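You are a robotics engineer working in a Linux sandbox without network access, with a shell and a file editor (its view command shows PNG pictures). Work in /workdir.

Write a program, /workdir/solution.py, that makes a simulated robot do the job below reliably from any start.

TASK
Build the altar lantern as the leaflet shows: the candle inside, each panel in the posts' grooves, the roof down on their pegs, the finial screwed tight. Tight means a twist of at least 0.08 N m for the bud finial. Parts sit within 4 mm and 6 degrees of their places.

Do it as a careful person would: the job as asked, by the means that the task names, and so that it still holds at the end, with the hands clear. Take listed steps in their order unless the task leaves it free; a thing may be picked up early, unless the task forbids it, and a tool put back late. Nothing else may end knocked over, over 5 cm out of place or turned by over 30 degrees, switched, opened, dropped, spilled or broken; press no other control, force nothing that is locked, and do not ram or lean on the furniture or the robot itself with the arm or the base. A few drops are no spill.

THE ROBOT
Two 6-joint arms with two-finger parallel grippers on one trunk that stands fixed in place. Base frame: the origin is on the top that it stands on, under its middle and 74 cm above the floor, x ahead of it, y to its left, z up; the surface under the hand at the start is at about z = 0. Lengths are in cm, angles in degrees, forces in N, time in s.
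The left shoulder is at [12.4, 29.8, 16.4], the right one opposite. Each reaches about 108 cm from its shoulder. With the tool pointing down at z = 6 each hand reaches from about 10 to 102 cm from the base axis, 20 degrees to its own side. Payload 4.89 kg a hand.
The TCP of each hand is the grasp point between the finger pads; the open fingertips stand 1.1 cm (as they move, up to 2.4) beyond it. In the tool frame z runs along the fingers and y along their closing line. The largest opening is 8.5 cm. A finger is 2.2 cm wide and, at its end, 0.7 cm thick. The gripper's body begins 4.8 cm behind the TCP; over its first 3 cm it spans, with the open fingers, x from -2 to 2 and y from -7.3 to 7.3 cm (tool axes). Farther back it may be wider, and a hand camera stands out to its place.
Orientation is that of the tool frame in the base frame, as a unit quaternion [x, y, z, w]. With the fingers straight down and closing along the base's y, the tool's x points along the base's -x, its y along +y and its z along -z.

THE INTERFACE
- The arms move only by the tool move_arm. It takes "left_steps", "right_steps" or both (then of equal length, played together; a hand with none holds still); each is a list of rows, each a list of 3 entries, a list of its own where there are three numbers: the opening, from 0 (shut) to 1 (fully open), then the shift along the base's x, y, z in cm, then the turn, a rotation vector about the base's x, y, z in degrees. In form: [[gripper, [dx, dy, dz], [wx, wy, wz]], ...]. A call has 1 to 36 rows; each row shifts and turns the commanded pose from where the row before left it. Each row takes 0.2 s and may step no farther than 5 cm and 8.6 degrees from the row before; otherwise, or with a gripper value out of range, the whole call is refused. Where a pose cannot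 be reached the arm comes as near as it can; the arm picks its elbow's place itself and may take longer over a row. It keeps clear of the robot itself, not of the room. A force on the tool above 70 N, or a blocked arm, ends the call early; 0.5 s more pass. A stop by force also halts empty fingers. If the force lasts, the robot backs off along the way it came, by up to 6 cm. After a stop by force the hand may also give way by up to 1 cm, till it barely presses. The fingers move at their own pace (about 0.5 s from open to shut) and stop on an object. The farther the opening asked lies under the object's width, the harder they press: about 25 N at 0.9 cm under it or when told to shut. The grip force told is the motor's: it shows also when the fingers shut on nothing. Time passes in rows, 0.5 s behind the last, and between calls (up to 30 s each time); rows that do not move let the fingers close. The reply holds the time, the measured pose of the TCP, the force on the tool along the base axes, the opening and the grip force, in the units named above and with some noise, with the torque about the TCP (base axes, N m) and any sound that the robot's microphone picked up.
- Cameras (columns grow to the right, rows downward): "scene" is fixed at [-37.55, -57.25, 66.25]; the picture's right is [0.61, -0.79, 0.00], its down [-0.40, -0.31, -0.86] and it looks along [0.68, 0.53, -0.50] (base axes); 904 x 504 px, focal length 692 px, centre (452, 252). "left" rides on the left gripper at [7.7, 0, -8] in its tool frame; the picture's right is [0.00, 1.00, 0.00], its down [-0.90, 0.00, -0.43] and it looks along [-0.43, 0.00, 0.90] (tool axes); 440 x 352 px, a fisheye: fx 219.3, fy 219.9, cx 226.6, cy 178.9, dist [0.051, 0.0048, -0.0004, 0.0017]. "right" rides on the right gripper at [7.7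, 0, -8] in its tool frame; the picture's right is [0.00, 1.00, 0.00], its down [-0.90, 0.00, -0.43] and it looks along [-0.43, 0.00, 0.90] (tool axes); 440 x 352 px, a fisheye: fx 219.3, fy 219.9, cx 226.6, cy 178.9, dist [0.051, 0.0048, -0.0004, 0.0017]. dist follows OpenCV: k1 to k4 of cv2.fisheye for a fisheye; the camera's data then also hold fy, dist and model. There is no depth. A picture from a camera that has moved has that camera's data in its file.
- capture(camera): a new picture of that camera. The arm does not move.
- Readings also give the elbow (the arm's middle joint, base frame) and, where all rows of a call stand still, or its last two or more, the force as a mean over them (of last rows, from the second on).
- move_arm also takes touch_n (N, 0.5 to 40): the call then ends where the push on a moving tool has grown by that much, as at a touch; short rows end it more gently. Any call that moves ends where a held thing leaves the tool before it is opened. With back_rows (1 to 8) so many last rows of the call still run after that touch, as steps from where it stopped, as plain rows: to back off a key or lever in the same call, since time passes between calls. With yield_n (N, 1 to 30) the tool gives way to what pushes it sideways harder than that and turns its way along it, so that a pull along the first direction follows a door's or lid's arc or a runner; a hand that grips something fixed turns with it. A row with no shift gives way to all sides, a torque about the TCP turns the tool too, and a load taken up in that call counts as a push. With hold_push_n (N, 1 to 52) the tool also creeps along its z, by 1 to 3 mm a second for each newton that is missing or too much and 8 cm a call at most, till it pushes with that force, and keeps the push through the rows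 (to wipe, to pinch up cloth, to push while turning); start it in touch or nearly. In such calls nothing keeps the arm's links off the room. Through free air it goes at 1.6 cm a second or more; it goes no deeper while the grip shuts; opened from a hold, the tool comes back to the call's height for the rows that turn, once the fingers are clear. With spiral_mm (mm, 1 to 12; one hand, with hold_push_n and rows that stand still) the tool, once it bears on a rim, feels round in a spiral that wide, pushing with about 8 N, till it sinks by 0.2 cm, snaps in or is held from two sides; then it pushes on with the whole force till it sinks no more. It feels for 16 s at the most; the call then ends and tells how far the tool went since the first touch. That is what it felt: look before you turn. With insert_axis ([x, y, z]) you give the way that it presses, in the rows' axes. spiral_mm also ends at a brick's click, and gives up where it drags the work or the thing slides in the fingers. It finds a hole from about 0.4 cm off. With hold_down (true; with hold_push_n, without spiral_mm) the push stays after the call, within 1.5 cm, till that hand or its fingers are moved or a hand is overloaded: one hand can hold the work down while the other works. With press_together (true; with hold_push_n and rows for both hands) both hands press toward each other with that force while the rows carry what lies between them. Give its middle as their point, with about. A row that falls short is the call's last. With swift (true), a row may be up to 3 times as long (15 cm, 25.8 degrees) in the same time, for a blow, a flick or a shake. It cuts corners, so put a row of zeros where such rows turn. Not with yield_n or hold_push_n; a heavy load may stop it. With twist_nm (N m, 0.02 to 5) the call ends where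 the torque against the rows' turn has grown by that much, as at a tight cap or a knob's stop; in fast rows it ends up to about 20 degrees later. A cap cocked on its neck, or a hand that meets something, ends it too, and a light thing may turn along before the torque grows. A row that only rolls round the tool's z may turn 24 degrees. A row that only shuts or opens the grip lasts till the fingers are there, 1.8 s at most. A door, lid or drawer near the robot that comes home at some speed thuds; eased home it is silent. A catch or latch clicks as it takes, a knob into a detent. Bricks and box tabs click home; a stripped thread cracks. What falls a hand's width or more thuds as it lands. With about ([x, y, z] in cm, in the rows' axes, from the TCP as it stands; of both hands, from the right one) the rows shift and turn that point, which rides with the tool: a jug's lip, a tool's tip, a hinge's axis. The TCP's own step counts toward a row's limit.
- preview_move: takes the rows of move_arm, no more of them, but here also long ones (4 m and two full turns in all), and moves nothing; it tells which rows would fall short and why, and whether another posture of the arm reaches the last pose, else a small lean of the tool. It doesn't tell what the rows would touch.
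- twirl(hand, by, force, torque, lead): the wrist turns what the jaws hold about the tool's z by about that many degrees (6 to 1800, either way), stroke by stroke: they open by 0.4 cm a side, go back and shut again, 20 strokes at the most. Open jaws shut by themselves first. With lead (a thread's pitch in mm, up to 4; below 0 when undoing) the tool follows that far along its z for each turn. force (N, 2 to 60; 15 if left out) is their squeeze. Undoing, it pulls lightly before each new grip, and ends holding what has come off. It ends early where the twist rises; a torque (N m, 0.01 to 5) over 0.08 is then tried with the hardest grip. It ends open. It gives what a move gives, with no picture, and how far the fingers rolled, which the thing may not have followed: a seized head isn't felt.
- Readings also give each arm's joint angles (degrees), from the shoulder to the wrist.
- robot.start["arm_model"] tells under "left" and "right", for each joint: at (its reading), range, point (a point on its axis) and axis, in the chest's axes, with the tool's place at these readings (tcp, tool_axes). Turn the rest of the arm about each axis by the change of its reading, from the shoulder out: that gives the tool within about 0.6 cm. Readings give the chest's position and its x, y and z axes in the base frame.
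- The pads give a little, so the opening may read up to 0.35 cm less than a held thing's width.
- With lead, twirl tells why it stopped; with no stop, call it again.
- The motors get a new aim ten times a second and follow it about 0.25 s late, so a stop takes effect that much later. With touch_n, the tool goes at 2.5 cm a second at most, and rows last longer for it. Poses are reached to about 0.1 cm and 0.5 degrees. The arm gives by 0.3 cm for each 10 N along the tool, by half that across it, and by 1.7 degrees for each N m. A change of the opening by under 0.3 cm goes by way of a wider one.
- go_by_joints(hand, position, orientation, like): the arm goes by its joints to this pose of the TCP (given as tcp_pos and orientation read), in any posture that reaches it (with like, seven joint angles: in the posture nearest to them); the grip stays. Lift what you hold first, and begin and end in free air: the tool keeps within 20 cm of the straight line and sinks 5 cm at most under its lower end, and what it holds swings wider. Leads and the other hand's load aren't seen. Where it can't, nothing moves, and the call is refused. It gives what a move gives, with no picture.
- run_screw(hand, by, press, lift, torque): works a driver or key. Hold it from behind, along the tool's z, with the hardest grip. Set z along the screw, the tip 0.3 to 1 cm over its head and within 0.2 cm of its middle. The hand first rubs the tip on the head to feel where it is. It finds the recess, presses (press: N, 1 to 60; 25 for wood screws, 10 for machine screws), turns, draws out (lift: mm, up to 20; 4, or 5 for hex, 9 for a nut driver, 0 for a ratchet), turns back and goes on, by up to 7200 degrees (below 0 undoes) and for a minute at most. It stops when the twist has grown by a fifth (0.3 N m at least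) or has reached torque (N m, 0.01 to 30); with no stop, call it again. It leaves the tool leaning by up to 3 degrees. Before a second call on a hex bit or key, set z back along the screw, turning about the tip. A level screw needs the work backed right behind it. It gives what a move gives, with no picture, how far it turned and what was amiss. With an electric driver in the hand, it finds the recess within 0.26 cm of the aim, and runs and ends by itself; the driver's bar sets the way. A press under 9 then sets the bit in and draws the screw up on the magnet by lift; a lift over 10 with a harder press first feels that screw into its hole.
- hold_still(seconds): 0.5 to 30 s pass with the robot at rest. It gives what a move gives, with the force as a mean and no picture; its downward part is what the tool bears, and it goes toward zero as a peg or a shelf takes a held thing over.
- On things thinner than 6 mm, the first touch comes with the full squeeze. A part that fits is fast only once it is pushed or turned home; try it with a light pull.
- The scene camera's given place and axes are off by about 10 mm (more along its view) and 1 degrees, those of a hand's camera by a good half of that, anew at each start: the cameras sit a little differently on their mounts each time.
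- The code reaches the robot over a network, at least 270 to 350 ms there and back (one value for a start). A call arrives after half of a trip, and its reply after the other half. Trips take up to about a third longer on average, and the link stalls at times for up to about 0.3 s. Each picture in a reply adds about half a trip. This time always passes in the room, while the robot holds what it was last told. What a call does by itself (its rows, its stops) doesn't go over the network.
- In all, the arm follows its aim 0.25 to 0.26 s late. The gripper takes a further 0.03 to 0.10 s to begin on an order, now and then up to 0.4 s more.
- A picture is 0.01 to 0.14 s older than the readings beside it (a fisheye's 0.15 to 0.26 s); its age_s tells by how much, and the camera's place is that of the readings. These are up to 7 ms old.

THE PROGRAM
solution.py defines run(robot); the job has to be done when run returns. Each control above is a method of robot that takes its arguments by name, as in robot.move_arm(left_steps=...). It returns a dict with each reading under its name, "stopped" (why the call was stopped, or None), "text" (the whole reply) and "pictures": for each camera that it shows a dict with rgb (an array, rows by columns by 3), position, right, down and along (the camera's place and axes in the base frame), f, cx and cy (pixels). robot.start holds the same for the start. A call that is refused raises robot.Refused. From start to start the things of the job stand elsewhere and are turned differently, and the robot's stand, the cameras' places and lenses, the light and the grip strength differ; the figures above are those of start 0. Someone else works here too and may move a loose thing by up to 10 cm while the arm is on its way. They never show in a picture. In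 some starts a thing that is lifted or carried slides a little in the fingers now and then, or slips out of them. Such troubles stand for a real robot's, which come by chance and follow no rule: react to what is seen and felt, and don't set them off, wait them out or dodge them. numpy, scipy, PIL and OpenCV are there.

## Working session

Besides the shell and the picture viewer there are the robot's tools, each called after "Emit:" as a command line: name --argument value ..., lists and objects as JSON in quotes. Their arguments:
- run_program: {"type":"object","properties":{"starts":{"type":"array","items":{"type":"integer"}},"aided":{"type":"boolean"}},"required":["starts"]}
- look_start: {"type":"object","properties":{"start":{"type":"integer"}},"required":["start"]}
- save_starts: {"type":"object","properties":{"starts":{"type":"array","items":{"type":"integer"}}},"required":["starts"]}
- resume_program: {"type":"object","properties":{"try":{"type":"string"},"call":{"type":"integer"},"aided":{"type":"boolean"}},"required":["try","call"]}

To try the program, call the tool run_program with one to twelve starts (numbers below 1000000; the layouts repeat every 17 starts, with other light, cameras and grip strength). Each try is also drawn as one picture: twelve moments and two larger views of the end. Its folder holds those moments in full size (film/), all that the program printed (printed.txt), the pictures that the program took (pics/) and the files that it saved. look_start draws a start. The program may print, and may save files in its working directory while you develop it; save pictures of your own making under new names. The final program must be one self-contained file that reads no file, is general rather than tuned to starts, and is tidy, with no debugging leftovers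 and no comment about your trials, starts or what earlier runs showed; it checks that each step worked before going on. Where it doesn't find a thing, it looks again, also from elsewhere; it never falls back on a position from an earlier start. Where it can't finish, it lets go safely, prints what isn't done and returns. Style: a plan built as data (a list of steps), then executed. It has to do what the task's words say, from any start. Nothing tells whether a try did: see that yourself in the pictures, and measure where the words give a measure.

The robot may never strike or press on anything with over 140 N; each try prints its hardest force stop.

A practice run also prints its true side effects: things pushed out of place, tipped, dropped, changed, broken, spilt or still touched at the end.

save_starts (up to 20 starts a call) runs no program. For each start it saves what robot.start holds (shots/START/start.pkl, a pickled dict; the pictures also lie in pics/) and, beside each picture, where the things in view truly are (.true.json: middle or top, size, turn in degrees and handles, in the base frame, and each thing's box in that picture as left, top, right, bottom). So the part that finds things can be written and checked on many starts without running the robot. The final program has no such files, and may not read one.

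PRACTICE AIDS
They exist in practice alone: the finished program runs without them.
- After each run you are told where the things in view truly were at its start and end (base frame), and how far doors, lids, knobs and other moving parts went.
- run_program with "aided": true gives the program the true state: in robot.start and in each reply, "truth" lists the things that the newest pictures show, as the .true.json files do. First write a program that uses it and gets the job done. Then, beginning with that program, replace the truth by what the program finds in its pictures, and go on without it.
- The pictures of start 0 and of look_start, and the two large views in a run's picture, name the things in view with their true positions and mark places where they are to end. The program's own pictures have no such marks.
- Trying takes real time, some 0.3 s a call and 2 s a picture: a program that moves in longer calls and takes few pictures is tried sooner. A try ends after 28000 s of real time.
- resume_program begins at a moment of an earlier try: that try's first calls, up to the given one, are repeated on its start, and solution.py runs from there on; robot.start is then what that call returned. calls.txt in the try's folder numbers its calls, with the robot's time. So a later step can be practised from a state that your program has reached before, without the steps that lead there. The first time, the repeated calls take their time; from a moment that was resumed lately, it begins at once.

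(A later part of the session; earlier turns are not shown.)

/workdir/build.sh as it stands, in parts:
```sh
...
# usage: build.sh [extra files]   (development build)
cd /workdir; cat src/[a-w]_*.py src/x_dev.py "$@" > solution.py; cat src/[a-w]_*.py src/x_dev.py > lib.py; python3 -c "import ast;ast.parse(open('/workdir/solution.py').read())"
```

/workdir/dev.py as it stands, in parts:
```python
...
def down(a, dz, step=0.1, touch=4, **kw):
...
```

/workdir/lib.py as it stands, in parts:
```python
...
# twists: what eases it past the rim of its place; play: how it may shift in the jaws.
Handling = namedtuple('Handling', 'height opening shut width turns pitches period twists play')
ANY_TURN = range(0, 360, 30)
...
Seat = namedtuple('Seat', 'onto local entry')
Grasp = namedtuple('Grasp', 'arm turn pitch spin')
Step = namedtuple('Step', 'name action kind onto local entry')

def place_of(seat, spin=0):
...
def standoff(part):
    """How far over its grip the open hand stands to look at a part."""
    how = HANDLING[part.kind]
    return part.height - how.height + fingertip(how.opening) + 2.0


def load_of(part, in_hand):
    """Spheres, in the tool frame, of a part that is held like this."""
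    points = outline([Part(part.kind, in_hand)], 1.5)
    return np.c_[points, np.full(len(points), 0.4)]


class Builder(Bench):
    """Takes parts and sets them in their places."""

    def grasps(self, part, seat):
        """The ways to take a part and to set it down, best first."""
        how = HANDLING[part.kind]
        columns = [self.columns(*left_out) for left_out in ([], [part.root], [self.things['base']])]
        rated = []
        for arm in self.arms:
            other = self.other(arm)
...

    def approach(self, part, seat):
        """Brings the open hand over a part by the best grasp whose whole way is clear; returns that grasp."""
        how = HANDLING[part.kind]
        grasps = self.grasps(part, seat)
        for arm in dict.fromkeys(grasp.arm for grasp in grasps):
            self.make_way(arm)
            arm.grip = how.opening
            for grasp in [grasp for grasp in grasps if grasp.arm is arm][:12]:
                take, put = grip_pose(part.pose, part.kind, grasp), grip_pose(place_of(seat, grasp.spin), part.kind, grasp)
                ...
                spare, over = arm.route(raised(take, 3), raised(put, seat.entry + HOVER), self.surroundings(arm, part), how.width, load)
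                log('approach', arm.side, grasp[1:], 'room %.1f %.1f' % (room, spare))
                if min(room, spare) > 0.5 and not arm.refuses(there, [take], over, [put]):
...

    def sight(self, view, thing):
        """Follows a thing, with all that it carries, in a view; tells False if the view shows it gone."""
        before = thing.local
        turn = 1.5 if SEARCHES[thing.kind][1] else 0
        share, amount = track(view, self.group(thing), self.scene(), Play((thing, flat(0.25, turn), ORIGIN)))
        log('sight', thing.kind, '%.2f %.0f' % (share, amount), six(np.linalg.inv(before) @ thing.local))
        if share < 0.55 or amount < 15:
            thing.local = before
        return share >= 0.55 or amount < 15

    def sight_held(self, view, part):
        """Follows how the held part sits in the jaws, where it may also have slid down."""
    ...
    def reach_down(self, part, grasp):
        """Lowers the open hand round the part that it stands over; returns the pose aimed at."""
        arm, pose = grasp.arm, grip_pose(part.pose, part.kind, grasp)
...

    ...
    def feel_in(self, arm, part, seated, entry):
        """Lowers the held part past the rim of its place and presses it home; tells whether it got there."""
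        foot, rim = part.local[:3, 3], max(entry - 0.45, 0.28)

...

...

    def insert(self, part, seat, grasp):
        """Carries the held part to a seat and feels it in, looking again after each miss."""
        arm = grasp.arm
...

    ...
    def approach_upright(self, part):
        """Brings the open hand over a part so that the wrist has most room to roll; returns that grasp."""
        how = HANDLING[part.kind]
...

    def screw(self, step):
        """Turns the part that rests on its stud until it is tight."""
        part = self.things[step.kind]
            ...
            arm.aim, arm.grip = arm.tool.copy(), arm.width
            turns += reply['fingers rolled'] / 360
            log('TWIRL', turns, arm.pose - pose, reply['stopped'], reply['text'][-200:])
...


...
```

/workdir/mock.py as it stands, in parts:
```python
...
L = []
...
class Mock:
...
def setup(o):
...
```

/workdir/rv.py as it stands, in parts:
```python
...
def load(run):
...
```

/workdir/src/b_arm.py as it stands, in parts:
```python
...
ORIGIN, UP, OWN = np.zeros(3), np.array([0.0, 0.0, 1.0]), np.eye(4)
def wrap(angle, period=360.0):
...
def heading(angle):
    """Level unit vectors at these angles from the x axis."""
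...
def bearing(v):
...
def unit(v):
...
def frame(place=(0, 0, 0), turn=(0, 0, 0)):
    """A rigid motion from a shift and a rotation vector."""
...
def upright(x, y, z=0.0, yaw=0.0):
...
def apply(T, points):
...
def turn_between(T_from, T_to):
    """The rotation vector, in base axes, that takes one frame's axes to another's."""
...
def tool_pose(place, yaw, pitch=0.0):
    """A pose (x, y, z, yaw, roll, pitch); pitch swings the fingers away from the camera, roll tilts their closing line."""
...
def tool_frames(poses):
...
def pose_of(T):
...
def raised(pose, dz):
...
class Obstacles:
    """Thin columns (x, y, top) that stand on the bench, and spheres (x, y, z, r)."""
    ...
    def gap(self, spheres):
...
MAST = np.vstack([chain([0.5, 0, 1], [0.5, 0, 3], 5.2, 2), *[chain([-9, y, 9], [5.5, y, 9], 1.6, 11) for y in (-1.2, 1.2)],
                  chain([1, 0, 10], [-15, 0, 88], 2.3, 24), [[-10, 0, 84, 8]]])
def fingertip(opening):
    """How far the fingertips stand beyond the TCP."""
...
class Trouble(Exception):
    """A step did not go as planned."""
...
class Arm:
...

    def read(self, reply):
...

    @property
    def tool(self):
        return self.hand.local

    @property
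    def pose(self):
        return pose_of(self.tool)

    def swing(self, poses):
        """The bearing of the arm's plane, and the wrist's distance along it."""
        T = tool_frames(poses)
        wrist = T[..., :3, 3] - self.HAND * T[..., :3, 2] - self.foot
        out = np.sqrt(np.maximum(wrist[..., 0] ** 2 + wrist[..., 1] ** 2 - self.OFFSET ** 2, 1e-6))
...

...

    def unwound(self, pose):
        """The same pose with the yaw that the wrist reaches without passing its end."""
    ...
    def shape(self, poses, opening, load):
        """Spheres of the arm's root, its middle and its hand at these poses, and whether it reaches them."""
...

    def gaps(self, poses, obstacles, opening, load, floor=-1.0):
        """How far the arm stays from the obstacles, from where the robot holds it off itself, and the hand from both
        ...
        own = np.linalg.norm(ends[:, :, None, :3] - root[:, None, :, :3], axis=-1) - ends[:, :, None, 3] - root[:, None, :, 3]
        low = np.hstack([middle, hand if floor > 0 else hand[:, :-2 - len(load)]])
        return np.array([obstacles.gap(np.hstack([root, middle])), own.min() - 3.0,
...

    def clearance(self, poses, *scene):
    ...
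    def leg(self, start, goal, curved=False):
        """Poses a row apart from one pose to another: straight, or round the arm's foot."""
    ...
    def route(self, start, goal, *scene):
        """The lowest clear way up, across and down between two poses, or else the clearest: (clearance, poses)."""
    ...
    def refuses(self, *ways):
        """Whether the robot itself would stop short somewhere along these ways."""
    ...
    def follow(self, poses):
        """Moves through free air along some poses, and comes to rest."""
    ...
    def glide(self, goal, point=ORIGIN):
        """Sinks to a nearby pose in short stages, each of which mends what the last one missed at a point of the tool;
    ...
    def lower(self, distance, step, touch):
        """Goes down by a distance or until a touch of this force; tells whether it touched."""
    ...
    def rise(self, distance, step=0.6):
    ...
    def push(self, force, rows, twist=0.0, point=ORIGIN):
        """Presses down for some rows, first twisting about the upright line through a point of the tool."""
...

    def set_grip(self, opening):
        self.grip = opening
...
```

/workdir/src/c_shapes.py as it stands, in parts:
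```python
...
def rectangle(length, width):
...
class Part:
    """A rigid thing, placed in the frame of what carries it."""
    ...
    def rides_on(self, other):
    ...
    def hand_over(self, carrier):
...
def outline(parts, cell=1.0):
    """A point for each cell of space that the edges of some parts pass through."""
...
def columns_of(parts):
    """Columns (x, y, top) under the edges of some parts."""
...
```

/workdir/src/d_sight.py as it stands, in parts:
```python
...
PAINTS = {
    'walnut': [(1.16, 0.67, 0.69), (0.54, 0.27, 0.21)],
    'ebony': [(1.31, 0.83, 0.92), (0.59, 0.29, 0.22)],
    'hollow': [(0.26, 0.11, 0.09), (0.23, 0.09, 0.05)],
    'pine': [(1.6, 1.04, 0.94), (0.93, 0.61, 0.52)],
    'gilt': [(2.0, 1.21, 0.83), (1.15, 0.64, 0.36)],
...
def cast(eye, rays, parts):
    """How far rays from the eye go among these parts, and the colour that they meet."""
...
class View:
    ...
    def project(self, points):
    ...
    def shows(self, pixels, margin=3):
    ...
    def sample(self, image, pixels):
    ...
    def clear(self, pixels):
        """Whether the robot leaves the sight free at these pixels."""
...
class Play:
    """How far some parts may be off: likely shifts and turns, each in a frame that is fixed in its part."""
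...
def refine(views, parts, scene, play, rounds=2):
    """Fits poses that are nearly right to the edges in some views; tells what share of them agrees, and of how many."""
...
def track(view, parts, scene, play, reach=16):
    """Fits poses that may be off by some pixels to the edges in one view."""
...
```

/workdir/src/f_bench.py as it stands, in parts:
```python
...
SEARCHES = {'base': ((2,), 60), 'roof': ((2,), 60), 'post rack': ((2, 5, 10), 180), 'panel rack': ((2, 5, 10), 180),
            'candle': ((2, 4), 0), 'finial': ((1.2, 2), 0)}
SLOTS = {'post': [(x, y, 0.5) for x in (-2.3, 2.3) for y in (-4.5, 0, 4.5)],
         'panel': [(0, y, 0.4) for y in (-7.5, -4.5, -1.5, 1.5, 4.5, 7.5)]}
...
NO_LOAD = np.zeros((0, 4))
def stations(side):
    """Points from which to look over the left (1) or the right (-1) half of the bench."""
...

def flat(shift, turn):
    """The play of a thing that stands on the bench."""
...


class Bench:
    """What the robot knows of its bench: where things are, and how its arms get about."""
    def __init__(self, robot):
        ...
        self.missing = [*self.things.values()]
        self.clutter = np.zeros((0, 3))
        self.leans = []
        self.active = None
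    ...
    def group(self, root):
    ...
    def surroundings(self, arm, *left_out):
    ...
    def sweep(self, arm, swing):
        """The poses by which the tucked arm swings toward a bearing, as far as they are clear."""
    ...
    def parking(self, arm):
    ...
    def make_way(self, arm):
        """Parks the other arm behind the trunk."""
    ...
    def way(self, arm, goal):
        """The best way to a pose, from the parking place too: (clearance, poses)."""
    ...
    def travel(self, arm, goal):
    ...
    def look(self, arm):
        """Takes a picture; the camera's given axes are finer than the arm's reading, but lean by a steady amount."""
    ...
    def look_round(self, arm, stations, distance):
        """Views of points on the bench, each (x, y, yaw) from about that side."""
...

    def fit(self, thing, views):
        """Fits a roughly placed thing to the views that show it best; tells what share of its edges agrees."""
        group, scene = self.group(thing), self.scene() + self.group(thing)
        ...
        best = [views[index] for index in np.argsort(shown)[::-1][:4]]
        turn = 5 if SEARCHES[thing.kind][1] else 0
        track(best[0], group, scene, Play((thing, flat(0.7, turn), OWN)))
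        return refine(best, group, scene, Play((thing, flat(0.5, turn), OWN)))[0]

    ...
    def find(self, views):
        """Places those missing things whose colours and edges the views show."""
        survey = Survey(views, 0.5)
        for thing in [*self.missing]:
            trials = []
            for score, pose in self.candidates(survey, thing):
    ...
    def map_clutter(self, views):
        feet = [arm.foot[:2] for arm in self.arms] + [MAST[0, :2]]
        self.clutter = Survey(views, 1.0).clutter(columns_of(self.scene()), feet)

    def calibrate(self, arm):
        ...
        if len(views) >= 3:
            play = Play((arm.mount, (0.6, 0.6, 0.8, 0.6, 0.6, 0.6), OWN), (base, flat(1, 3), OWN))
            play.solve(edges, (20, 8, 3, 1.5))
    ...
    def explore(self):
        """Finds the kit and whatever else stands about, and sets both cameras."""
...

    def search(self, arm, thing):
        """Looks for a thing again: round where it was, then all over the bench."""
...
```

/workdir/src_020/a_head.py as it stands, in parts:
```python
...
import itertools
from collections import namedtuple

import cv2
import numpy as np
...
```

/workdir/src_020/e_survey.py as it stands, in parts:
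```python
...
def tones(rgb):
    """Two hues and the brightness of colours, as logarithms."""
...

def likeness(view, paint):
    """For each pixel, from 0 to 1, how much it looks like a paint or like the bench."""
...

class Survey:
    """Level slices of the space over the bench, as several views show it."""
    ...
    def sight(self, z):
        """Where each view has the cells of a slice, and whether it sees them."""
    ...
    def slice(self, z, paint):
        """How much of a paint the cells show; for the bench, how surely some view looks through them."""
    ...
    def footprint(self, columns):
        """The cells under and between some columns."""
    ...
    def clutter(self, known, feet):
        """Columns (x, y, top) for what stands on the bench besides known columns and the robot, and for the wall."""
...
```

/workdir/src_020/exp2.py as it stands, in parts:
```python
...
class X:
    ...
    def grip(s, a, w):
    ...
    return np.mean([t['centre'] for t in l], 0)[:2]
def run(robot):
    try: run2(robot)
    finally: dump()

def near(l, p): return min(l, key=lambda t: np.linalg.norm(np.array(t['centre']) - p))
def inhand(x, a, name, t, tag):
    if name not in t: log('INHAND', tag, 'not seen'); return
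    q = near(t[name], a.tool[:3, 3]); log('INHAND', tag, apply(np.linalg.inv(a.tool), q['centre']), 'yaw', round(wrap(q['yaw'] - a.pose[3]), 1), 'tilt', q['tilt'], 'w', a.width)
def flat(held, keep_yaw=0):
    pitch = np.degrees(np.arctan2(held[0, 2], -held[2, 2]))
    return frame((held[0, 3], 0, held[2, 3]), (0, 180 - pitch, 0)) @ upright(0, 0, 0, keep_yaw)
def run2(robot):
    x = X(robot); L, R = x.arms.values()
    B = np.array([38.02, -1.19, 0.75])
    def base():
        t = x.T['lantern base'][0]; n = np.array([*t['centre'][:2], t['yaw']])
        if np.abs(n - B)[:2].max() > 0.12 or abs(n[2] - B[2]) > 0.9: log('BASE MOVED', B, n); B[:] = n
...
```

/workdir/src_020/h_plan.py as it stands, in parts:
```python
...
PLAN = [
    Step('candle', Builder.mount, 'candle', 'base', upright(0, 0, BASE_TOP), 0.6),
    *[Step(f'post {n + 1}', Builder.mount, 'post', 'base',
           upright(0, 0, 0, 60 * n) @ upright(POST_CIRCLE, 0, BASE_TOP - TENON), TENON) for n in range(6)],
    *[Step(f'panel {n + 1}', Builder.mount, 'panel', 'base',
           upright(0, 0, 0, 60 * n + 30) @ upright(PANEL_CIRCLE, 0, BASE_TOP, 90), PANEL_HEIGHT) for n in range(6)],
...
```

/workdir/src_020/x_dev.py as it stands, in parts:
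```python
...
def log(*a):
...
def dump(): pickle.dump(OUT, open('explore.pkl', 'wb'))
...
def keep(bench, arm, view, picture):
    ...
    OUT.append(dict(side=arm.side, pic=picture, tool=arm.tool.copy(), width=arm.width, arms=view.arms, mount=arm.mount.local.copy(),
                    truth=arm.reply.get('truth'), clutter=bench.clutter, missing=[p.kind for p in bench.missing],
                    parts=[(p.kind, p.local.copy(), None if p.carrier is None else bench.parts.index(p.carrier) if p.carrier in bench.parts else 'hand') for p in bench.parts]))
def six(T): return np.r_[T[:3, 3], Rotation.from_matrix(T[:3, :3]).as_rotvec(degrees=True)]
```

```bash
cd /workdir; sed -i 's/def gaps(self, poses, obstacles, opening, load, floor=-1.0):/def gaps(self, poses, obstacles, opening, load, floor=0.0):/; s/hand if floor > 0 else/hand if floor else/' src/b_arm.py
cat > src/g_build.py <<'E'


# ---------------------------------------------------------------- handling the parts

# height: of the TCP over the part's foot; bite: how far the fingers reach down its sides;
# opening, shut, width: of the jaws before, asked and when holding; turns, pitches: of the tool about the part, best first;
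# period: the turn after which the part fits its place again; twists: what eases it past the rim of its place;
# play: how it may shift in the jaws.
Handling = namedtuple('Handling', 'height bite opening shut width turns pitches period twists play')
ANY_TURN = range(0, 360, 30)
ROUND_PLAY = (0.1, 0.02, 0.15, 0, 1.0, 0)
STANDING = {
    'candle': Handling(3.6, 2.8, 6.0, 2.9, 3.75, ANY_TURN, (0, 20, 35), 30, (), ROUND_PLAY),
    'post': Handling(11.5, 2.9, 3.4, 1.0, 2.0, (0, 10, -10, 180), (0, 15), 360, (2, -4, 6, -8), (0.05, 0.02, 0.15, 0.1, 1.0, 4.0)),
    'panel': Handling(9.2, 3.2, 1.7, 0.0, 0.5, (0, 180), (0, 15), 180, (), (0.05, 0.02, 0.15, 0.1, 1.0, 0.2)),
    'roof': Handling(5.95, 1.5, 5.0, 2.2, 3.4, ANY_TURN, (0,), 60, (1.5, -3), (0.1, 0.02, 0.1, 0.1, 1.0, 2.0)),
    'finial': Handling(2.75, 1.7, 4.6, 1.8, 2.65, ANY_TURN, (0, 20, 35), 30, (), ROUND_PLAY),
}
SLANTS = (45, -60, 60, 30)
LYING = {
    'candle': STANDING['candle']._replace(height=2.6, bite=1.0, pitches=SLANTS),
    'post': STANDING['post']._replace(height=9.5, bite=1.0, opening=4.0, pitches=SLANTS, period=180),
    'panel': STANDING['panel']._replace(height=8.0, bite=1.0, opening=7.2, shut=4.8, width=5.76, pitches=SLANTS, twists=(1.5, -3)),
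    'finial': STANDING['finial']._replace(height=1.9, bite=0.8, pitches=SLANTS),
}
HOVER, LIFT = 3.2, 3.0
PROBES = [ORIGIN] * 2 + [radius * heading(angle + 450 * radius) for radius in (0.1, 0.2) for angle in (0, 180, 90, 270)]
THREAD_PITCH, THREAD_TURNS, TIGHT = 0.1, 6, 0.12
ATTEMPTS = 5

# A grasp is the tool's frame in the part's, and the turn with which the part is then set down.
Grasp = namedtuple('Grasp', 'arm how local spin')
Step = namedtuple('Step', 'name action kind onto local entry')


def grip_frame(how, turn, pitch):
    return tool_frames(tool_pose((how.height + 0.012 * abs(pitch) * (how.bite > 1)) * UP, turn, pitch))


def holds(part):
    """The ways for a hand to hold a part as it stands or lies: (handling, the tool's frame in the part's, awkwardness)."""
    if not lies(part):
        how = STANDING[part.kind]
        return [(how, grip_frame(how, turn, pitch), pitch / 10 + 0.6 * how.turns.index(turn) * (part.kind == 'post'))
                for turn, pitch in itertools.product(how.turns, how.pitches)]
    how, found = LYING.get(part.kind), []
    level = 90 if part.kind == 'panel' else bearing(part.pose[2, :3])
    for turn, pitch in itertools.product((level, level + 180), how.pitches if how else ()):
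        tool = part.pose @ grip_frame(how, turn, pitch)
        tips = apply(tool, np.c_[rectangle(2.2, how.width), np.full(4, fingertip(how.width))])
        underside = tool[2, 3] - (0.26 if part.kind == 'panel' else how.width / 2)
        if tool[2, 2] < -0.4:
            back = max(underside + 0.1 - tips[:, 2].min(), 0) / tool[2, 2]
            found.append((how, grip_frame(how, turn, pitch) @ frame(back * UP), 0.3 * how.pitches.index(pitch)))
    return found


def standoff(part, grasp):
    """How far over its grip the open hand stands to look at a part."""
    over = outline([part])[:, 2].max() - (part.pose @ grasp.local)[2, 3]
    return max(over + fingertip(grasp.how.opening) + 2.0, 4.0)


def load_of(part, in_hand):
    """Spheres, in the tool frame, of a part that is held like this."""
    points = outline([Part(part.kind, in_hand)], 1.5)
    return np.c_[points, np.full(len(points), 0.4)]


class Builder(Finder):
    """Takes parts and sets them in their places."""

    def grasps(self, part, seat):
        """The ways to take a part and to set it down, best first: (cost, grasp)."""
        # The fingers are known to fit between a standing part's neighbours on its rack and on the lantern.
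        beside = [[part]] * 2 if lies(part) else [[part.root], [part, self.things['base']]]
        columns = [self.columns(*left_out) for left_out in ([], *beside)]
        rated = []
        for arm in self.arms:
            other = self.other(arm)
            spheres = np.vstack([MAST, other.spheres(self.parking(other)[-1])])
            every, by_source, by_seat = [Obstacles(each, spheres) for each in columns]
            known = {}

            def room(pose, near, opening):
                key = (near, *np.round(pose, 2))
                if key not in known:
                    known[key] = min(arm.clearance(pose, near, opening, NO_LOAD),
                                     arm.clearance(raised(pose, 14), every, opening, NO_LOAD), 3.0)
                return known[key]

            for how, local, awkward in holds(part):
                for spin in range(0, 360, how.period):
                    take, put = pose_of(part.pose @ local), pose_of(place_of(seat, spin) @ local)
                    least = min(room(take, by_source, how.opening), room(put, by_seat, how.opening))
                    if least > 0:
                        rolls = np.array([wrap(pose[3] - arm.swing(pose)[0]) for pose in (take, put)])
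                        cost = (np.abs(rolls).sum() + np.ptp(rolls)) / 600 + 1.5 * (arm is not self.active) + awkward
                        rated.append((cost - least + 3 * (least < 0.4), Grasp(arm, how, local, spin)))
        rated.sort(key=lambda entry: entry[0])
        log('grasps', [(g.arm.side[0], pose_of(g.local)[3::2], g.spin, round(float(cost), 1)) for cost, g in rated[:3]], len(rated))
        return rated

    def approach(self, part, seat):
        """Brings the open hand over a part by the best grasp whose whole way is clear; returns that grasp."""
        grasps = [grasp for _, grasp in self.grasps(part, seat)]
        for arm in dict.fromkeys(grasp.arm for grasp in grasps):
            self.make_way(arm)
            tried = []
            for grasp in [grasp for grasp in grasps if grasp.arm is arm]:
                take, put = pose_of(part.pose @ grasp.local), pose_of(place_of(seat, grasp.spin) @ grasp.local)
                if len(tried) == 24 or sum(np.allclose(take, earlier) for earlier in tried) == 2:
                    continue
                tried.append(take)
                arm.grip = grasp.how.opening
                room, there = self.way(arm, raised(take, standoff(part, grasp)))
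                scene = self.surroundings(arm, part), grasp.how.width, load_of(part, np.linalg.inv(grasp.local))
                spare, over = arm.route(raised(take, LIFT), raised(put, seat.entry + HOVER), *scene)
                log('approach', arm.side, pose_of(grasp.local)[3::2], grasp.spin, 'room %.1f %.1f' % (room, spare))
                if min(room, spare) > 0.5 and not arm.refuses(there, [take], over, [put]):
                    arm.follow(there)
                    return grasp
        raise Trouble(f'no arm can take the {part.kind} to its place')

    def sight_held(self, view, part, how):
        """Follows how the held part sits in the jaws; tells how far it has slid down."""
        before = part.local
        pivot = upright(0, 0, how.height, bearing(before[1, :3]) - 90)
        trials = [(0.45, before)]
        for slide in np.arange(0, how.bite, 0.4):
            part.local = before @ frame(-slide * UP)
            share, _ = track(view, [part], self.scene(), Play((part, how.play, pivot)))
            trials.append((share - 0.06 * (slide > 0), part.local))
        part.local = max(trials, key=lambda trial: trial[0])[1]
        log('held', part.kind, np.array([t[0] for t in trials[1:]]), 'foot', part.local[:3, 3] - before[:3, 3], 'turn', turn_between(before, part.local))
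        return (before[:3, 3] - part.local[:3, 3]) @ before[:3, 2]

    def reach_down(self, part, grasp):
        """Lowers the open hand round the part that it stands over; returns the pose aimed at."""
        arm, pose = grasp.arm, pose_of(part.pose @ grasp.local)
        if arm.glide(raised(pose, standoff(part, grasp) - 1.2)) or arm.lower(arm.pose[2] - pose[2] - 0.8, 0.5, 6) or arm.glide(pose):
            arm.rise(standoff(part, grasp))
            raise Trouble(f'the fingers met something by the {part.kind}')
        return pose

    def take(self, part, grasp):
        """Shuts the hand that stands over a part on it."""
        arm, pose = grasp.arm, self.reach_down(part, grasp)
        sits = np.linalg.inv(arm.tool) @ part.pose
        arm.set_grip(grasp.how.shut)
        if abs(arm.width - grasp.how.width) > 0.35:
            self.release(part, grasp, None)
            raise Trouble(f'the fingers did not get the {part.kind}')
        part.carrier, part.local = arm.hand, np.linalg.inv(tool_frames(pose)) @ part.pose
        part.local[[0, 2], 3] = sits[[0, 2], 3]
        arm.load = load_of(part, part.local)

    def lift(self, part, grasp):
        """Lifts a part, and checks that it has come along."""
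        arm, width = grasp.arm, grasp.arm.width
        arm.rise(LIFT)
        if self.sight_held(self.look(arm), part, grasp.how) > max(grasp.how.bite / 3, 0.6) or arm.width < width - 0.12:
            raise Trouble(f'the {part.kind} slid in the fingers')

    def seat_pose(self, part, seat, grasp):
        """The pose of the tool that puts the held part on a seat."""
        return pose_of(place_of(seat, grasp.spin) @ np.linalg.inv(part.local))

    def feel_in(self, part, grasp, seated, entry):
        """Lowers the held part past the rim of its place and presses it home; tells whether it got there."""
        arm, foot, rim = grasp.arm, part.local[:3, 3], max(entry - 0.45, 0.28)

        def height():
            return arm.pose[2] - seated[2]

        off = lambda: 10 * apply(upright(0, 0, 0, -seated[3]), apply(arm.tool, foot) - apply(tool_frames(seated), foot))
        if height() > entry:
            touched = arm.glide(raised(seated, entry + 0.4), foot) or arm.lower(height() - rim + 0.4, 0.12, 4)
            log('ENTRY', touched, 'foot mm', off())
        else:
            touched = arm.lower(min(height() + 0.6, 1.0), 0.12, 4)
        if height() > entry + 0.35:
            # It meets the rim early, so it has slid down in the jaws.
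            part.local = part.local @ frame((entry - height()) * UP)
            return False
        for twist in (0, *grasp.how.twists):
            if height() > rim:
                arm.push(7, 5, twist, foot)
                log('PUSHED', twist, 'foot mm', off())
        if height() > rim:
            return False
        touched = touched and height() < 0.18 or arm.lower(height() + 0.6, 0.35, 5)
        for force in (8, 14):
            if height() > 0.18:
                arm.push(force, 8 + int(2.5 * height()))
        log('HOME', touched, 'foot mm', off())
        return touched and height() < max(entry / 4, 0.28)

    def insert(self, part, seat, grasp):
        """Carries the held part to a seat and feels it in, looking again after each miss."""
        arm = grasp.arm
        for probe in PROBES:
            seated = self.seat_pose(part, seat, grasp)
            if np.linalg.norm(arm.pose[:2] - seated[:2]) > 1:
                self.travel(arm, raised(seated, seat.entry + HOVER))
            view = self.look(arm)
            self.sight_held(view, part, grasp.how)
            if seat.onto and not self.sight(view, seat.onto):
                self.search(seat.onto.root)
                continue
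            seated = self.seat_pose(part, seat, grasp)
            seated[:3] += apply(upright(0, 0, 0, seated[3]), probe)
            log('PROBE', part.kind, 10 * probe)
            if self.feel_in(part, grasp, seated, seat.entry):
                return
            arm.rise(self.seat_pose(part, seat, grasp)[2] + seat.entry + 2 - arm.pose[2])
        raise Trouble(f'the {part.kind} does not go into its place')

    def release(self, part, grasp, seat):
        """Opens the hand and draws it off a part that is now on a seat, or (None) somewhere unknown."""
        arm = grasp.arm
        arm.set_grip(grasp.how.opening)
        arm.load = NO_LOAD
        if seat:
            part.carrier, part.local = seat.onto, seat.local @ upright(0, 0, 0, grasp.spin)
        else:
            self.lose(part)
        arm.rise(standoff(part, grasp), 1.0)

    def put_back(self, part, grasp, origin):
        """Returns a held part to where it came from; failing that, sets it down on whatever is under it."""
        grasp = grasp._replace(spin=0)
        try:
            self.insert(part, origin, grasp)
        except Trouble as trouble:
            origin = None
            while not isinstance(trouble, Slipped) and part.pose[2, 3] > -0.5 and not grasp.arm.lower(5, 0.4, 4):
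                pass
        self.release(part, grasp, origin)

    def move(self, part, seat):
        """Takes a part to a seat; the hand is open and clear of it afterwards, whatever happened."""
        for _ in range(4):
            if part.root in self.missing:
                self.search(part.root)
            grasp = self.approach(part, seat)
            if self.sight(self.look(grasp.arm), part.root):
                break
            self.lose(part.root)
        else:
            raise Trouble(f'the {part.kind} is not where it was seen')
        origin = self.seat_of(part)
        self.seats[part] += [origin, seat]
        self.take(part, grasp)
        try:
            self.lift(part, grasp)
            self.insert(part, seat, grasp)
        except Slipped:
            self.release(part, grasp, None)
            raise
        except Trouble:
            self.put_back(part, grasp, origin)
            raise
        self.release(part, grasp, seat)

    def inspect(self, part):
        """Checks that a part stands on its seat."""
        view, seated = self.look(self.active), part.local
        self.sight(view, part.root)
        spin = 3 if STANDING[part.kind].period > 30 else 0
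        share, amount = track(view, [part], self.scene(), Play((part, (0.1, 0.1, 0.2, 0.5, 0.5, spin), OWN)))
        log('INSPECT', part.kind, '%.2f %.0f' % (share, amount), six(np.linalg.inv(seated) @ part.local))
        off, part.local = np.linalg.norm(part.local[:3, 3] - seated[:3, 3]), seated
        if share < 0.5 or off > 0.35:
            self.lose(part)
            raise Trouble(f'the {part.kind} is not seen in its place')

    def mount(self, part, seat):
        """Sets a part in its place. A post or panel that lies is first stood in its rack, for a better grip."""
        if part in self.missing:
            self.search(part)
            if part.carrier is seat.onto and abs(part.local[2, 3] - seat.local[2, 3]) < 0.01:
                return
        if lies(part) and part.kind in SLOTS:
            slot = self.seats[part][0]
            if part.kind == 'panel':
                ends = []
                for part.local in (part.local, part.local @ END_OVER_END):
                    ends.append((min([cost for cost, _ in self.grasps(part, slot)], default=100), part.local))
                part.local = min(ends, key=lambda end: end[0])[1]
            self.move(part, slot)
        self.move(part, seat)
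        self.inspect(part)

    def approach_upright(self, part):
        """Brings the open hand over a part so that the wrist has most room to roll; returns that grasp."""
        how = STANDING[part.kind]
        rolls = np.linspace(-110, 110, 12)[:, None] * tool_pose(ORIGIN, 1)
        for arm in (self.active, self.other(self.active)):
            self.make_way(arm)
            arm.grip = how.opening
            scene = self.surroundings(arm, part.root), how.opening, NO_LOAD
            grasps = [Grasp(arm, how, grip_frame(how, turn, 0), 0) for turn in range(0, 360, 15)]
            rooms = [arm.clearance(pose_of(part.pose @ grasp.local) + rolls, *scene) for grasp in grasps]
            grasp = grasps[np.argmax(rooms)]
            pose = pose_of(part.pose @ grasp.local)
            room, there = self.way(arm, raised(pose, standoff(part, grasp)))
            log('upright', arm.side, 'room %.1f %.1f' % (room, max(rooms)))
            if min(room, max(rooms)) > 0.5 and not arm.refuses(there, [pose]):
                arm.follow(there)
                return grasp
        raise Trouble(f'no arm has room to turn the {part.kind}')

    def screw(self, part, seat):
        """Turns the part that rests on its stud until it is tight."""
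        if part in self.missing:
            self.mount(part, self.seats[part][-1])
        grasp = self.approach_upright(part)
        arm = grasp.arm
        self.sight(self.look(arm), part.carrier)
        pose = self.reach_down(part, grasp)
        for _ in range(2 * THREAD_TURNS):
            stopped = arm.twirl(360, TIGHT, THREAD_PITCH)
            self.turns += arm.reply['fingers rolled'] / 360
            log('TWIRL', self.turns, arm.pose - pose, stopped)
            if stopped:
                break
            arm.glide(tool_pose(pose[:3] - THREAD_PITCH * min(self.turns, THREAD_TURNS) * UP, arm.pose[3]))
        tight = 'twist' in stopped and self.turns > THREAD_TURNS - 1
        self.release(part, grasp, seat if tight else self.seat_of(part))
        if not tight:
            raise Trouble(f'the {part.kind} is not tight on its seat after {self.turns:.1f} turns')
        self.inspect(part)

    def perform(self, step):
        """Does a step of the plan, trying again after trouble."""
        base = self.things['base']
        part = self.things.get(step.kind) or next(part for part in self.parts if part.kind == step.kind and not part.rides_on(base))
        for _ in range(ATTEMPTS):
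            try:
                return step.action(self, part, Seat(self.things[step.onto], step.local, step.entry))
            except Trouble as trouble:
                print(f'{step.name}: {trouble}')
                log('TROUBLE', trouble)
        raise Trouble(f'{step.name} failed {ATTEMPTS} times')

    def withdraw(self):
        """Draws the working hand up, away from the lantern."""
        arm = self.active
        if arm:
            self.travel(arm, self.sweep(arm, arm.inward * 20)[0])
E
```

```text
(no output)
```

```bash
cd /workdir; python - <<'E'
def sub(f, old, new):
    s=open(f).read(); assert s.count(old)==1, (f, old, s.count(old)); open(f,'w').write(s.replace(old,new))
f='src/b_arm.py'
sub(f,"""    def set_grip(self, opening):""",'''    def twirl(self, angle, torque, pitch):
        """Turns what stands between the jaws down its thread; tells why it stopped early, if it did."""
        self.read(self.robot.twirl(hand=self.side, by=angle, force=15, torque=torque, lead=10 * pitch))
        self.aim, self.grip = self.tool.copy(), self.width
        return self.reply['stopped'] or ''

    def set_grip(self, opening):''')
f='src/c_shapes.py'
sub(f,"""    @property
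    def height(self):
        return max(solid.corners[:, 2].max() for solid in self.solids)
""","""    @property
    def corners(self):
        return np.vstack([solid.corners for solid in self.solids if solid.weight])

    @property
    def middle(self):
        return (self.corners[:, 2].min() + self.corners[:, 2].max()) / 2 * UP

    @property
    def lies(self):
        return self.pose[2, 2] < 0.75
""")
f='src/e_survey.py'
s=open(f).read(); a=s.index('def likeness'); b=s.index('class Survey')
s=s[:a]+'''def likeness(rgb, paint):
    """For each pixel, from 0 to 1, how much it looks like a paint or like the bench."""
    seen = tones(cv2.GaussianBlur(rgb, (0, 0), 0.7))
    if paint == 'bench':
        return np.clip((0.16 - seen[..., 0]) / 0.06, 0, 1) * (np.abs(seen[..., 1]) < 0.2) * (seen[..., 2] > -1.2)
    spread = np.array([0.1, 0.45 if paint in ('brass', 'gilt') else 0.14, 0.6], np.float32)
    return np.max([np.exp(-0.5 * np.sum(((seen - tone) / spread) ** 2, -1)) for tone in tones(PAINTS[paint])], 0)


'''+s[b:]
s=s.replace("likeness(view, paint)","likeness(view.rgb, paint)")
s+='''

class Traces:
    """Where some views show a paint that the known parts do not account for."""

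    def __init__(self, views, paint, scene):
        self.views, self.images = views, []
        for view in views:
            size = view.rgb.shape[1::-1]
            rays = view.rays(np.stack(np.meshgrid(*[np.arange(0.5, side, 2) for side in size]), -1))
            depth, colour = cast(view.pose[:3, 3], rays.reshape(-1, 3), scene)
            known = cv2.dilate(likeness(colour.reshape(rays.shape), paint) ** 0.25, np.ones((3, 3)))
            shown = np.sqrt(likeness(view.rgb, paint)) * (1 - 0.7 * cv2.resize(known, size))
            self.images.append(np.dstack([shown, cv2.resize(depth.reshape(known.shape).clip(0, 200), size)]).astype(np.float32))

    def at(self, points):
        """From 0 to 1, how well the views agree that the paint is at each of a table of points."""
        total, count = 0, 0
        for view, image in zip(self.views, self.images):
            pixels = view.project(points)
            shown, depth = np.moveaxis(view.sample(image, pixels), -1, 0)
            seen = view.shows(pixels) & view.clear(pixels) & (depth > np.linalg.norm(points - view.pose[:3, 3], axis=-1) - 0.5)
            total, count = total + seen * np.log(shown.clip(0.05, 1)), count + seen
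        return np.exp((total - 0.7) / (count + 0.5)) * (count > 1)

    def peaks(self, cells):
        """Up to three points, over some cells (x, y) of the bench, round which there is most of the paint."""
        points = np.stack([np.c_[cells, np.full(len(cells), z)] for z in (0.5, 1.5, 3, 4.5, 7, 10)], 1)
        values = self.at(points) ** 3
        points, values = points[values > 0.1], values[values > 0.1]
        found = []
        while len(found) < 3 and len(points):
            near = cdist(points, points) < 3
            core = near[np.argmax(near @ values)]
            found.append(np.average(points[core], 0, values[core]))
            far = np.linalg.norm(points - found[-1], axis=1) > 7
            points, values = points[far], values[far]
        return found

    def fill(self, part, peak):
        """The pose near a peak in which a part best lies within the paint."""
        chance = np.random.default_rng(0)
        body = chance.permutation(outline([Part(part.kind, OWN)], 0.8) - part.middle)[:40] * 0.9
        turns, places = Rotation.random(60, chance), np.tile(peak, (60, 1))
        for shift, turn in ((1.5, 90), (1, 20), (0.6, 10), (0.3, 5), (0.15, 2.5)):
            parents = np.arange(3000) % len(places)
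            turns = Rotation.from_rotvec(chance.normal(0, turn, (3000, 3)), degrees=True) * turns[parents]
            places = places[parents] + chance.normal(0, shift, (3000, 3))
            points = np.einsum('nij,mj->nmi', turns.as_matrix(), body)
            places[:, 2] = np.maximum(places[:, 2], -points[..., 2].min(1))
            best = np.argsort(0.01 * places[:, 2] - self.at(points + places[:, None]).mean(1))[:60]
            turns, places = turns[best], places[best]
        return frame(places[0], turns[0].as_rotvec(degrees=True)) @ frame(-part.middle)
'''
open(f,'w').write(s)
f='src/f_bench.py'
s=open(f).read()
a=s.index('def flat('); b=s.index('class Bench')
s=s[:a]+'''def level_play(thing, shift, turn, free=0):
    """The play of a thing on the bench: it shifts and turns on the level; a lying post rolls, and a free thing tilts."""
    pivot = np.linalg.inv(thing.pose) @ upright(*apply(thing.pose, thing.middle), bearing(thing.pose[:3, 2]))
    roll = 2 * turn * (thing.kind == 'post' and thing.lies) or free * turn
    return thing, (shift, shift, free * shift, roll, free * turn, turn), pivot


'''+s[b:]
a=s.index('    def search(')
s=s[:a].rstrip()+'\n'
s=s.replace('''    def fit(self, thing, views):
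        """Fits a roughly placed thing to the views that show it best; tells what share of its edges agrees."""''','''    def sight(self, view, thing):
        """Follows a thing, with all that it carries, in a view; tells False if the view shows it gone."""
        before = thing.local
        share, amount = track(view, self.group(thing), self.scene(), Play(level_play(thing, 0.25, 1.5)))
        log('sight', thing.kind, '%.2f %.0f' % (share, amount), six(np.linalg.inv(before) @ thing.local))
        if share < 0.55 or amount < 15:
            thing.local = before
        return share >= 0.55 or amount < 15

    def fit(self, thing, views, free=0):
        """Fits a roughly placed thing to the views that show it best; tells what share of its edges agrees."""''')
s=s.replace('''        turn = 5 if SEARCHES[thing.kind][1] else 0
        track(best[0], group, scene, Play((thing, flat(0.7, turn), OWN)))
        return refine(best, group, scene, Play((thing, flat(0.5, turn), OWN)))[0]''','''        track(best[0], group, scene, Play(level_play(thing, 0.7, 5)))
        return refine(best, group, scene, Play(level_play(thing, 0.5, 5, free)), 2 + free)[0]''')
s=s.replace("(base, flat(1, 3), OWN)","level_play(base, 1, 3)")
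s=s.replace("for thing in [*self.missing]:\n            trials","for thing in [thing for thing in self.missing if thing.kind in SEARCHES]:\n            trials")
s=s.replace('''        self.clutter = Survey(views, 1.0).clutter(columns_of(self.scene()), feet)
''','''        survey, known = Survey(views, 1.0), columns_of(self.scene())
        self.clutter = survey.clutter(known, feet)
        self.cells = survey.grid[(survey.slice(1, 'bench') > 0.5) | survey.footprint(known)]
''')
s=s.replace("        self.clutter = np.zeros((0, 3))\n","        self.clutter, self.cells = np.zeros((0, 3)), np.zeros((0, 2))\n")
open(f,'w').write(s)
open('src/f_find.py','w').write('''

# ---------------------------------------------------------------- finding what was moved or dropped

# A seat is a place on something (None: the bench), and how far over it the part first meets its rim.
Seat = namedtuple('Seat', 'onto local entry')
LOOSE = ('candle', 'roof', 'finial')


def place_of(seat, spin=0):
    return (OWN if seat.onto is None else seat.onto.pose) @ seat.local @ upright(0, 0, 0, spin)


def turned(part, pose, turn):
    """A pose of a part after a turn about its middle, in its own axes."""
    return pose @ frame(part.middle, turn) @ frame(-part.middle)


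def on_bench(part, pose):
    """The same pose, raised or lowered until the part touches the bench."""
    return frame(-apply(pose, part.corners)[:, 2].min() * UP) @ pose


def lookalikes(part, pose):
    """Poses in which a part fills about the same space."""
    if part.kind in ('candle', 'finial'):
        here = frame(apply(pose, part.middle) - part.middle)
        return [on_bench(part, turned(part, here, turn)) for turn in (ORIGIN, *90 * heading(np.arange(0, 360, 30)))]
    spins = {'post': range(0, 360, 30), 'roof': (0, 20, 40), 'panel': (0,)}[part.kind]
    ends = [pose] if part.kind == 'panel' else [pose, turned(part, pose, (0, 180, 0))]
    return [turned(part, end, spin * UP) for end in ends for spin in spins]


def at_rest(part):
    """The pose near its own in which a part stands or lies flat on the bench, or None."""
    up = part.pose[2, :3]
    rest = UP if not part.lies else np.sign(up) * [0, 1, 0] if part.kind == 'panel' else unit(up * [1, 1, 0])
    pose = on_bench(part, turned(part, part.pose, np.degrees(np.cross(rest, up))))
    off = np.linalg.norm(apply(pose, part.corners) - apply(part.pose, part.corners), axis=1).max()
    return pose if off < 0.6 and up @ rest > 0.95 else None


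class Finder(Bench):
    """Looks for things that are not where they were."""

    def __init__(self, robot):
        super().__init__(robot)
        self.seats = {part: [Seat(part.carrier, part.local, part.carrier.corners[:, 2].max() - part.local[2, 3])]
                      if part.carrier else [] for part in self.parts}

    def seat_of(self, part):
        entries = [seat.entry for seat in self.seats[part] if seat.onto and seat.onto is part.carrier]
        return Seat(part.carrier, part.local, entries[-1] if entries else 0.3)

    def lose(self, part):
        part.hand_over(None)
        self.missing.append(part)

    def locate(self, part, views):
        """Places a part that has left the hand: on or in a seat that it has been at, or wherever it has fallen."""
        last, trials = part.local, []
        for part.local in map(place_of, self.seats[part]):
            trials.append((self.fit(part, views, free=1) + 0.1, part.local))
        log('locate seats', [round(float(t[0]), 2) for t in trials])
        if max(share for share, _ in trials) < 0.85:
            traces = Traces(views, part.solids[0].paint, self.scene())
            for peak in traces.peaks(self.cells):
                for part.local in lookalikes(part, traces.fill(part, peak)):
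                    share, rest = self.fit(part, views, free=1), at_rest(part)
                    if rest is not None:
                        part.local = rest
                        share = self.fit(part, views) + 0.05
                    trials.append((share, part.local))
                log('locate peak', peak, np.array([t[0] for t in trials]))
        share, part.local = max(trials, key=lambda trial: trial[0])
        log('LOCATE', part.kind, round(float(share), 2), apply(part.pose, part.middle), part.pose[:3, 2])
        if share < 0.65:
            part.local = last
            return
        self.missing.remove(part)
        for seat in self.seats[part]:
            off = np.linalg.inv(place_of(seat)) @ part.pose
            if part.carrier is None and np.hypot(*off[:2, 3]) < 0.5 and -0.5 < off[2, 3] < seat.entry and off[2, 2] > 0.995:
                part.carrier, part.local = seat.onto, seat.local @ frame(off[2, 3] * (off[2, 3] > 0.35) * UP)

    def search(self, thing):
        """Looks for a missing thing: round where it was, round its seats, and then all over the bench."""
        spots = []
        for x, y in [place[:2, 3] for place in (thing.pose, *map(place_of, self.seats[thing][::-1]))]:
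            if all(np.hypot(x - spot[0][0], y - spot[0][1]) > 8 for spot in spots):
                spots.append([(x, y, yaw) for yaw in range(-135, 180, 90)])
        views = []
        for spot, distance in [*zip(spots, itertools.repeat(40)), (stations(1) + stations(-1), 48)]:
            views += self.look_round(self.active, spot, distance)
            if views and self.seats[thing]:
                self.locate(thing, views)
            elif views:
                self.find(views)
            if thing not in self.missing:
                return
        raise Trouble(f'the {thing.kind} is not to be found')
''')
f='src/g_build.py'
s=open(f).read().replace('lies(part)','part.lies').replace("part.local @ END_OVER_END","turned(part, part.local, (0, 180, 0))"); open(f,'w').write(s)
sub(f,"""        if height() > entry:
            touched = arm.glide(raised(seated, entry + 0.4), foot) or arm.lower(height() - rim + 0.4, 0.12, 4)
            log('ENTRY', touched, 'foot mm', off())
        else:
            touched = arm.lower(min(height() + 0.6, 1.0), 0.12, 4)
""","""        touched = height() > entry and (arm.glide(raised(seated, entry + 0.4), foot) or arm.lower(height() - rim + 0.4, 0.12, 4))
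        log('ENTRY', touched, 'foot mm', off())
""")
sub(f,"""        for _ in range(4):
            if part.root in self.missing:
                self.search(part.root)
            grasp = self.approach(part, seat)
            if self.sight(self.look(grasp.arm), part.root):
                break
            self.lose(part.root)
        else:
            raise Trouble(f'the {part.kind} is not where it was seen')
        origin""","""        grasp = self.come_to(part, seat)
        origin""")
sub(f,"""    def sight_held(""",'''    def come_to(self, part, seat):
        """Approaches a part until a look from there shows it, and the loose things beside it, in their places."""
        gone = [thing for thing in (self.things['base'], part.root) if thing in self.missing]
        for _ in range(4):
            for thing in gone:
                if thing in self.missing:
                    self.search(thing)
            grasp = self.approach(part, seat)
            view = self.look(grasp.arm)
            near = [thing for thing in self.scene(part) if thing.kind in LOOSE and thing.carrier is None
                    and part.carrier is None and np.linalg.norm(thing.pose[:2, 3] - part.pose[:2, 3]) < 20]
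            gone = [thing for thing in (part.root, *near) if not self.sight(view, thing)]
            if not gone:
                return grasp
            self.missing += gone
        raise Trouble(f'the {part.kind} is not where it was seen')

    def sight_held(''')
sub(f,"                self.search(seat.onto.root)\n","                self.missing.append(seat.onto.root)\n                self.search(seat.onto.root)\n")
sub(f,"        self.sight(view, part.root)\n","        self.sight(view, part.carrier)\n")
sub(f,"        self.sight(self.look(arm), part.carrier)\n","        self.inspect(part)\n")
sub(f,"""        self.release(part, grasp, seat if tight else self.seat_of(part))
        if not tight:
            raise Trouble(f'the {part.kind} is not tight on its seat after {self.turns:.1f} turns')
        self.inspect(part)
""","""        self.seats[part].append(seat._replace(local=seat.local @ frame(THREAD_PITCH * max(THREAD_TURNS - self.turns, 0) * UP)))
        self.release(part, grasp, self.seats[part][-1])
        if not tight:
            raise Trouble(f'the {part.kind} is not tight after {self.turns:.1f} turns')
""")
sub(f,'''    """Takes parts and sets them in their places."""
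''','''    """Takes parts and sets them in their places."""

    turns = 0.0
''')
sub(f,"arm.glide(tool_pose(pose[:3] - THREAD_PITCH * min(self.turns, THREAD_TURNS) * UP, arm.pose[3]))","arm.glide(tool_pose(pose[:3] - THREAD_PITCH * (min(self.turns, THREAD_TURNS) - before) * UP, arm.pose[3]))")
sub(f,"        pose = self.reach_down(part, grasp)\n        for _ in range(2","        pose, before = self.reach_down(part, grasp), self.turns\n        for _ in range(2")
sub('src/x_dev.py',"clutter=bench.clutter,","clutter=bench.clutter, cells=bench.cells, lost=[bench.parts.index(p) for p in bench.missing], seats=[[(None if s.onto is None else bench.parts.index(s.onto), s.local, s.entry) for s in bench.seats[p]] for p in bench.parts],")
open('src/y_run.py','w').write('''

def run(robot):
    builder, to_do = Builder(robot), list(PLAN)
    try:
        builder.explore()
        while to_do:
            log('STEP', to_do[0].name, 'cpu %.0f' % time.process_time())
            builder.perform(to_do[0])
            to_do.pop(0)
    except (Trouble, robot.Refused) as trouble:
        print(f'Stopped: {trouble}. Not done: {", ".join(step.name for step in to_do)}.')
        import traceback; log('CRASH', traceback.format_exc())
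    with suppress(Trouble, robot.Refused):
        builder.withdraw()
''')
open('src/z_dev.py','w').write('''
real_run = run
def run(robot):
    try: real_run(robot)
    except Exception:
        import traceback; log('CRASH', traceback.format_exc())
    finally: dump()
''')
sub('src/a_head.py',"from collections import namedtuple\n","from collections import namedtuple\nfrom contextlib import suppress\n")
E
./build.sh src/y_run.py src/z_dev.py; grep -n "flat(\|\.height" src/[a-h]*.py | grep -v "how.height\|exp"; cat > t14.py <<'E'
from mock import *
def plan(b):
    out=[]
    for step in PLAN[:-1]:
        base=b.things['base']
        part=b.things.get(step.kind) or next(p for p in b.parts if p.kind==step.kind and not p.rides_on(base))
        seat=Seat(b.things[step.onto],step.local,step.entry); n=len(L)
        g=b.approach(part,seat); a=g.arm
        a.follow([pose_of(part.pose@g.local)]); a.set_grip(g.how.width); part.hand_over(a.hand); a.load=load_of(part,part.local); a.rise(3)
        b.travel(a,raised(b.seat_pose(part,seat,g),seat.entry+HOVER)); a.follow([b.seat_pose(part,seat,g)]); b.release(part,g,seat)
        ap=[l for l in L[n:] if l.startswith('approach')]; p=pose_of(g.local)
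        out.append(f"{step.kind[:2]}:{a.side[0].upper()}{'p%d'%round(p[5]) if abs(p[5])>1 else ''}({ap[-1].split('room ')[1]}{'*'*(len(ap)-1)})")
    g=b.approach_upright(part); out.append(L[-1]); b.withdraw()
    return out
if __name__=='__main__':
  for run in sys.argv[1:]:
    O=load(run); o=[o for o in O if not o['missing'] and not any(c=='hand' for _,_,c in o['parts'])]
    t0=time.time()
    if run.endswith('45'):
        o=O[-1]; T={'base':(24.65,-3.16,0,-11.6),'roof':(23.16,-29.07,0,0),'post rack':(21,17,0,1.5),'panel rack':(32.45,23.29,0,8),'candle':(9.11,3.9,0,0),'finial':(8.24,-14.12,0,0)}
        o['parts']=[(k,upright(*T[k]) if k in T else l,c) for k,l,c in o['parts']]
        from scipy.spatial import cKDTree
        o['clutter']=o['clutter'][cKDTree([(9.11,3.9),(8.24,-14.12)]).query(o['clutter'][:,:2])[0]>5]
    else: o=o[0]
    try: print(run,' '.join(plan(setup(o))),'%.0fs'%(time.time()-t0),flush=True)
    except Trouble as e: print(run,'TROUBLE',e,L[-3:])
E
OMP_NUM_THREADS=1 python t14.py 020_start45 020_start50
```

```text
020_start45 ca:L(2.5 2.5) po:L(2.5 2.5) po:L(2.5 2.5) po:L(2.5 2.5) po:L(2.5 2.5) po:L(2.5 2.5) po:L(2.5 2.5) pa:L(2.5 2.5) pa:L(2.5 2.5) pa:L(2.5 2.5) pa:L(2.5 2.5) pa:L(2.5 2.5) pa:L(2.5 2.5) ro:L(2.5 2.5) fi:L(2.5 2.5)    preview  24s
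020_start50 TROUBLE the left arm has no clear way ['   preview ', 'travel left [ 12.25  12.51  52.   -51.64   0.     0.  ] room 2.5', 'travel left [36.13 42.75 52.   27.82  0.    0.  ] room -1.1']
```

```bash
cd /workdir; cat > t13.py <<'E'
from t14 import *
O=load('020_start50'); b=setup(O[30])
try: plan(b)
except Trouble as e:
    import traceback; traceback.print_exc(); print('\n'.join(L[-14:]))
    arm=b.arms[1]; sc=b.surroundings(arm),arm.width,arm.load; s=arm.unwound(arm.pose); e=arm.unwound(b.parking(arm)[0]); print(s,e,b.arms[0].pose)
    print(arm.gaps(s,*sc),arm.gaps(e,*sc))
    for h in range(16,54,4):
        a,c=raised(s,max(h-s[2],0)),raised(e,max(h-e[2],0)); print(h,[arm.gaps(x,*sc) for x in (arm.leg(s,a),arm.leg(a,c),arm.leg(a,c,True),arm.leg(c,e))])
E
OMP_NUM_THREADS=1 python t13.py
```

```text
Traceback (most recent call last):
  File "/workdir/t13.py", line 2, in <module>
    O=load('020_start50'); b=setup(O[30])
                             ~~~~~^^^^^^^
  File "/workdir/mock.py", line 24, in setup
    R, Lf = b.arms; b.make_way(R); b.travel(R, R.in_plane(10, 40, 40)); b.make_way(Lf); b.travel(Lf, Lf.in_plane(-10, 40, 40))
                    ~~~~~~~~~~^^^
  File "/workdir/lib.py", line 957, in make_way
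    self.travel(other, poses[0])
    ~~~~~~~~~~~^^^^^^^^^^^^^^^^^
  File "/workdir/lib.py", line 973, in travel
    raise Trouble(f'the {arm.side} arm has no clear way')
lib.Trouble: the left arm has no clear way
```

```bash
cd /workdir; cat > t13.py <<'E'
from t14 import *
O=load('020_start50'); o=O[30]
b=Builder(Mock())
for p,(k,l,c) in zip(b.parts,o['parts']): p.local=l.copy()
b.missing=[]; b.clutter=o['clutter']
arm=b.arms[1]; sc=b.surroundings(arm),arm.width,arm.load; s=arm.unwound(arm.pose); e=arm.unwound(b.parking(arm)[0]); print(s,e,b.arms[0].pose)
print(arm.gaps(s,*sc),arm.gaps(e,*sc))
root,mid,hand,_=arm.shape(s,8.5,NO_LOAD)
for n,x in (('root',root[0]),('mid',mid[0])):
    for sp in x:
        g=sc[0].gap(sp[None])
        if g<1: print(n,sp,g,sc[0].tree.data[sc[0].tree.query(sp[:3])[1]])
import cv2
im=np.zeros((84*6,132*6,3),np.uint8)
for x,y,z in o['clutter']: cv2.circle(im,(int((66-y)*6),int((72-x)*6)),3,(int(min(z*8,255)),255-int(min(z*8,255)),100),-1)
for x,y,z in columns_of(b.parts): cv2.circle(im,(int((66-y)*6),int((72-x)*6)),1,(255,255,255),-1)
cv2.imwrite('view/a.png',im)
E
OMP_NUM_THREADS=1 python t13.py; grep travel runs/020_start50/log.txt | head -5
```

```text
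[49.3 49.7 38.   0.   0.   0. ] [36.13 42.75 52.   27.82  0.    0.  ] [55.7 -7.  38.   0.   0.   0. ]
[-1.14 21.98 38.59] [-1.14 21.99 40.29]
root [13.23 28.29 16.4   6.1 ] -1.1384578383403223 [12.42 24.01 13.27]
travel left [ 28.82  22.31  52.   -14.38   0.  ] room 4.1
travel right [ 12.67 -12.61  52.    50.82   0.  ] room 14.5
travel left [ 35.06   8.25   9.6  -18.08   0.  ] room 2.6
travel left [ 41.42   6.18  16.8  -18.12   0.  ] room 2.6
travel left [39.92 12.59 16.96 41.92  0.  ] room 2.8
```

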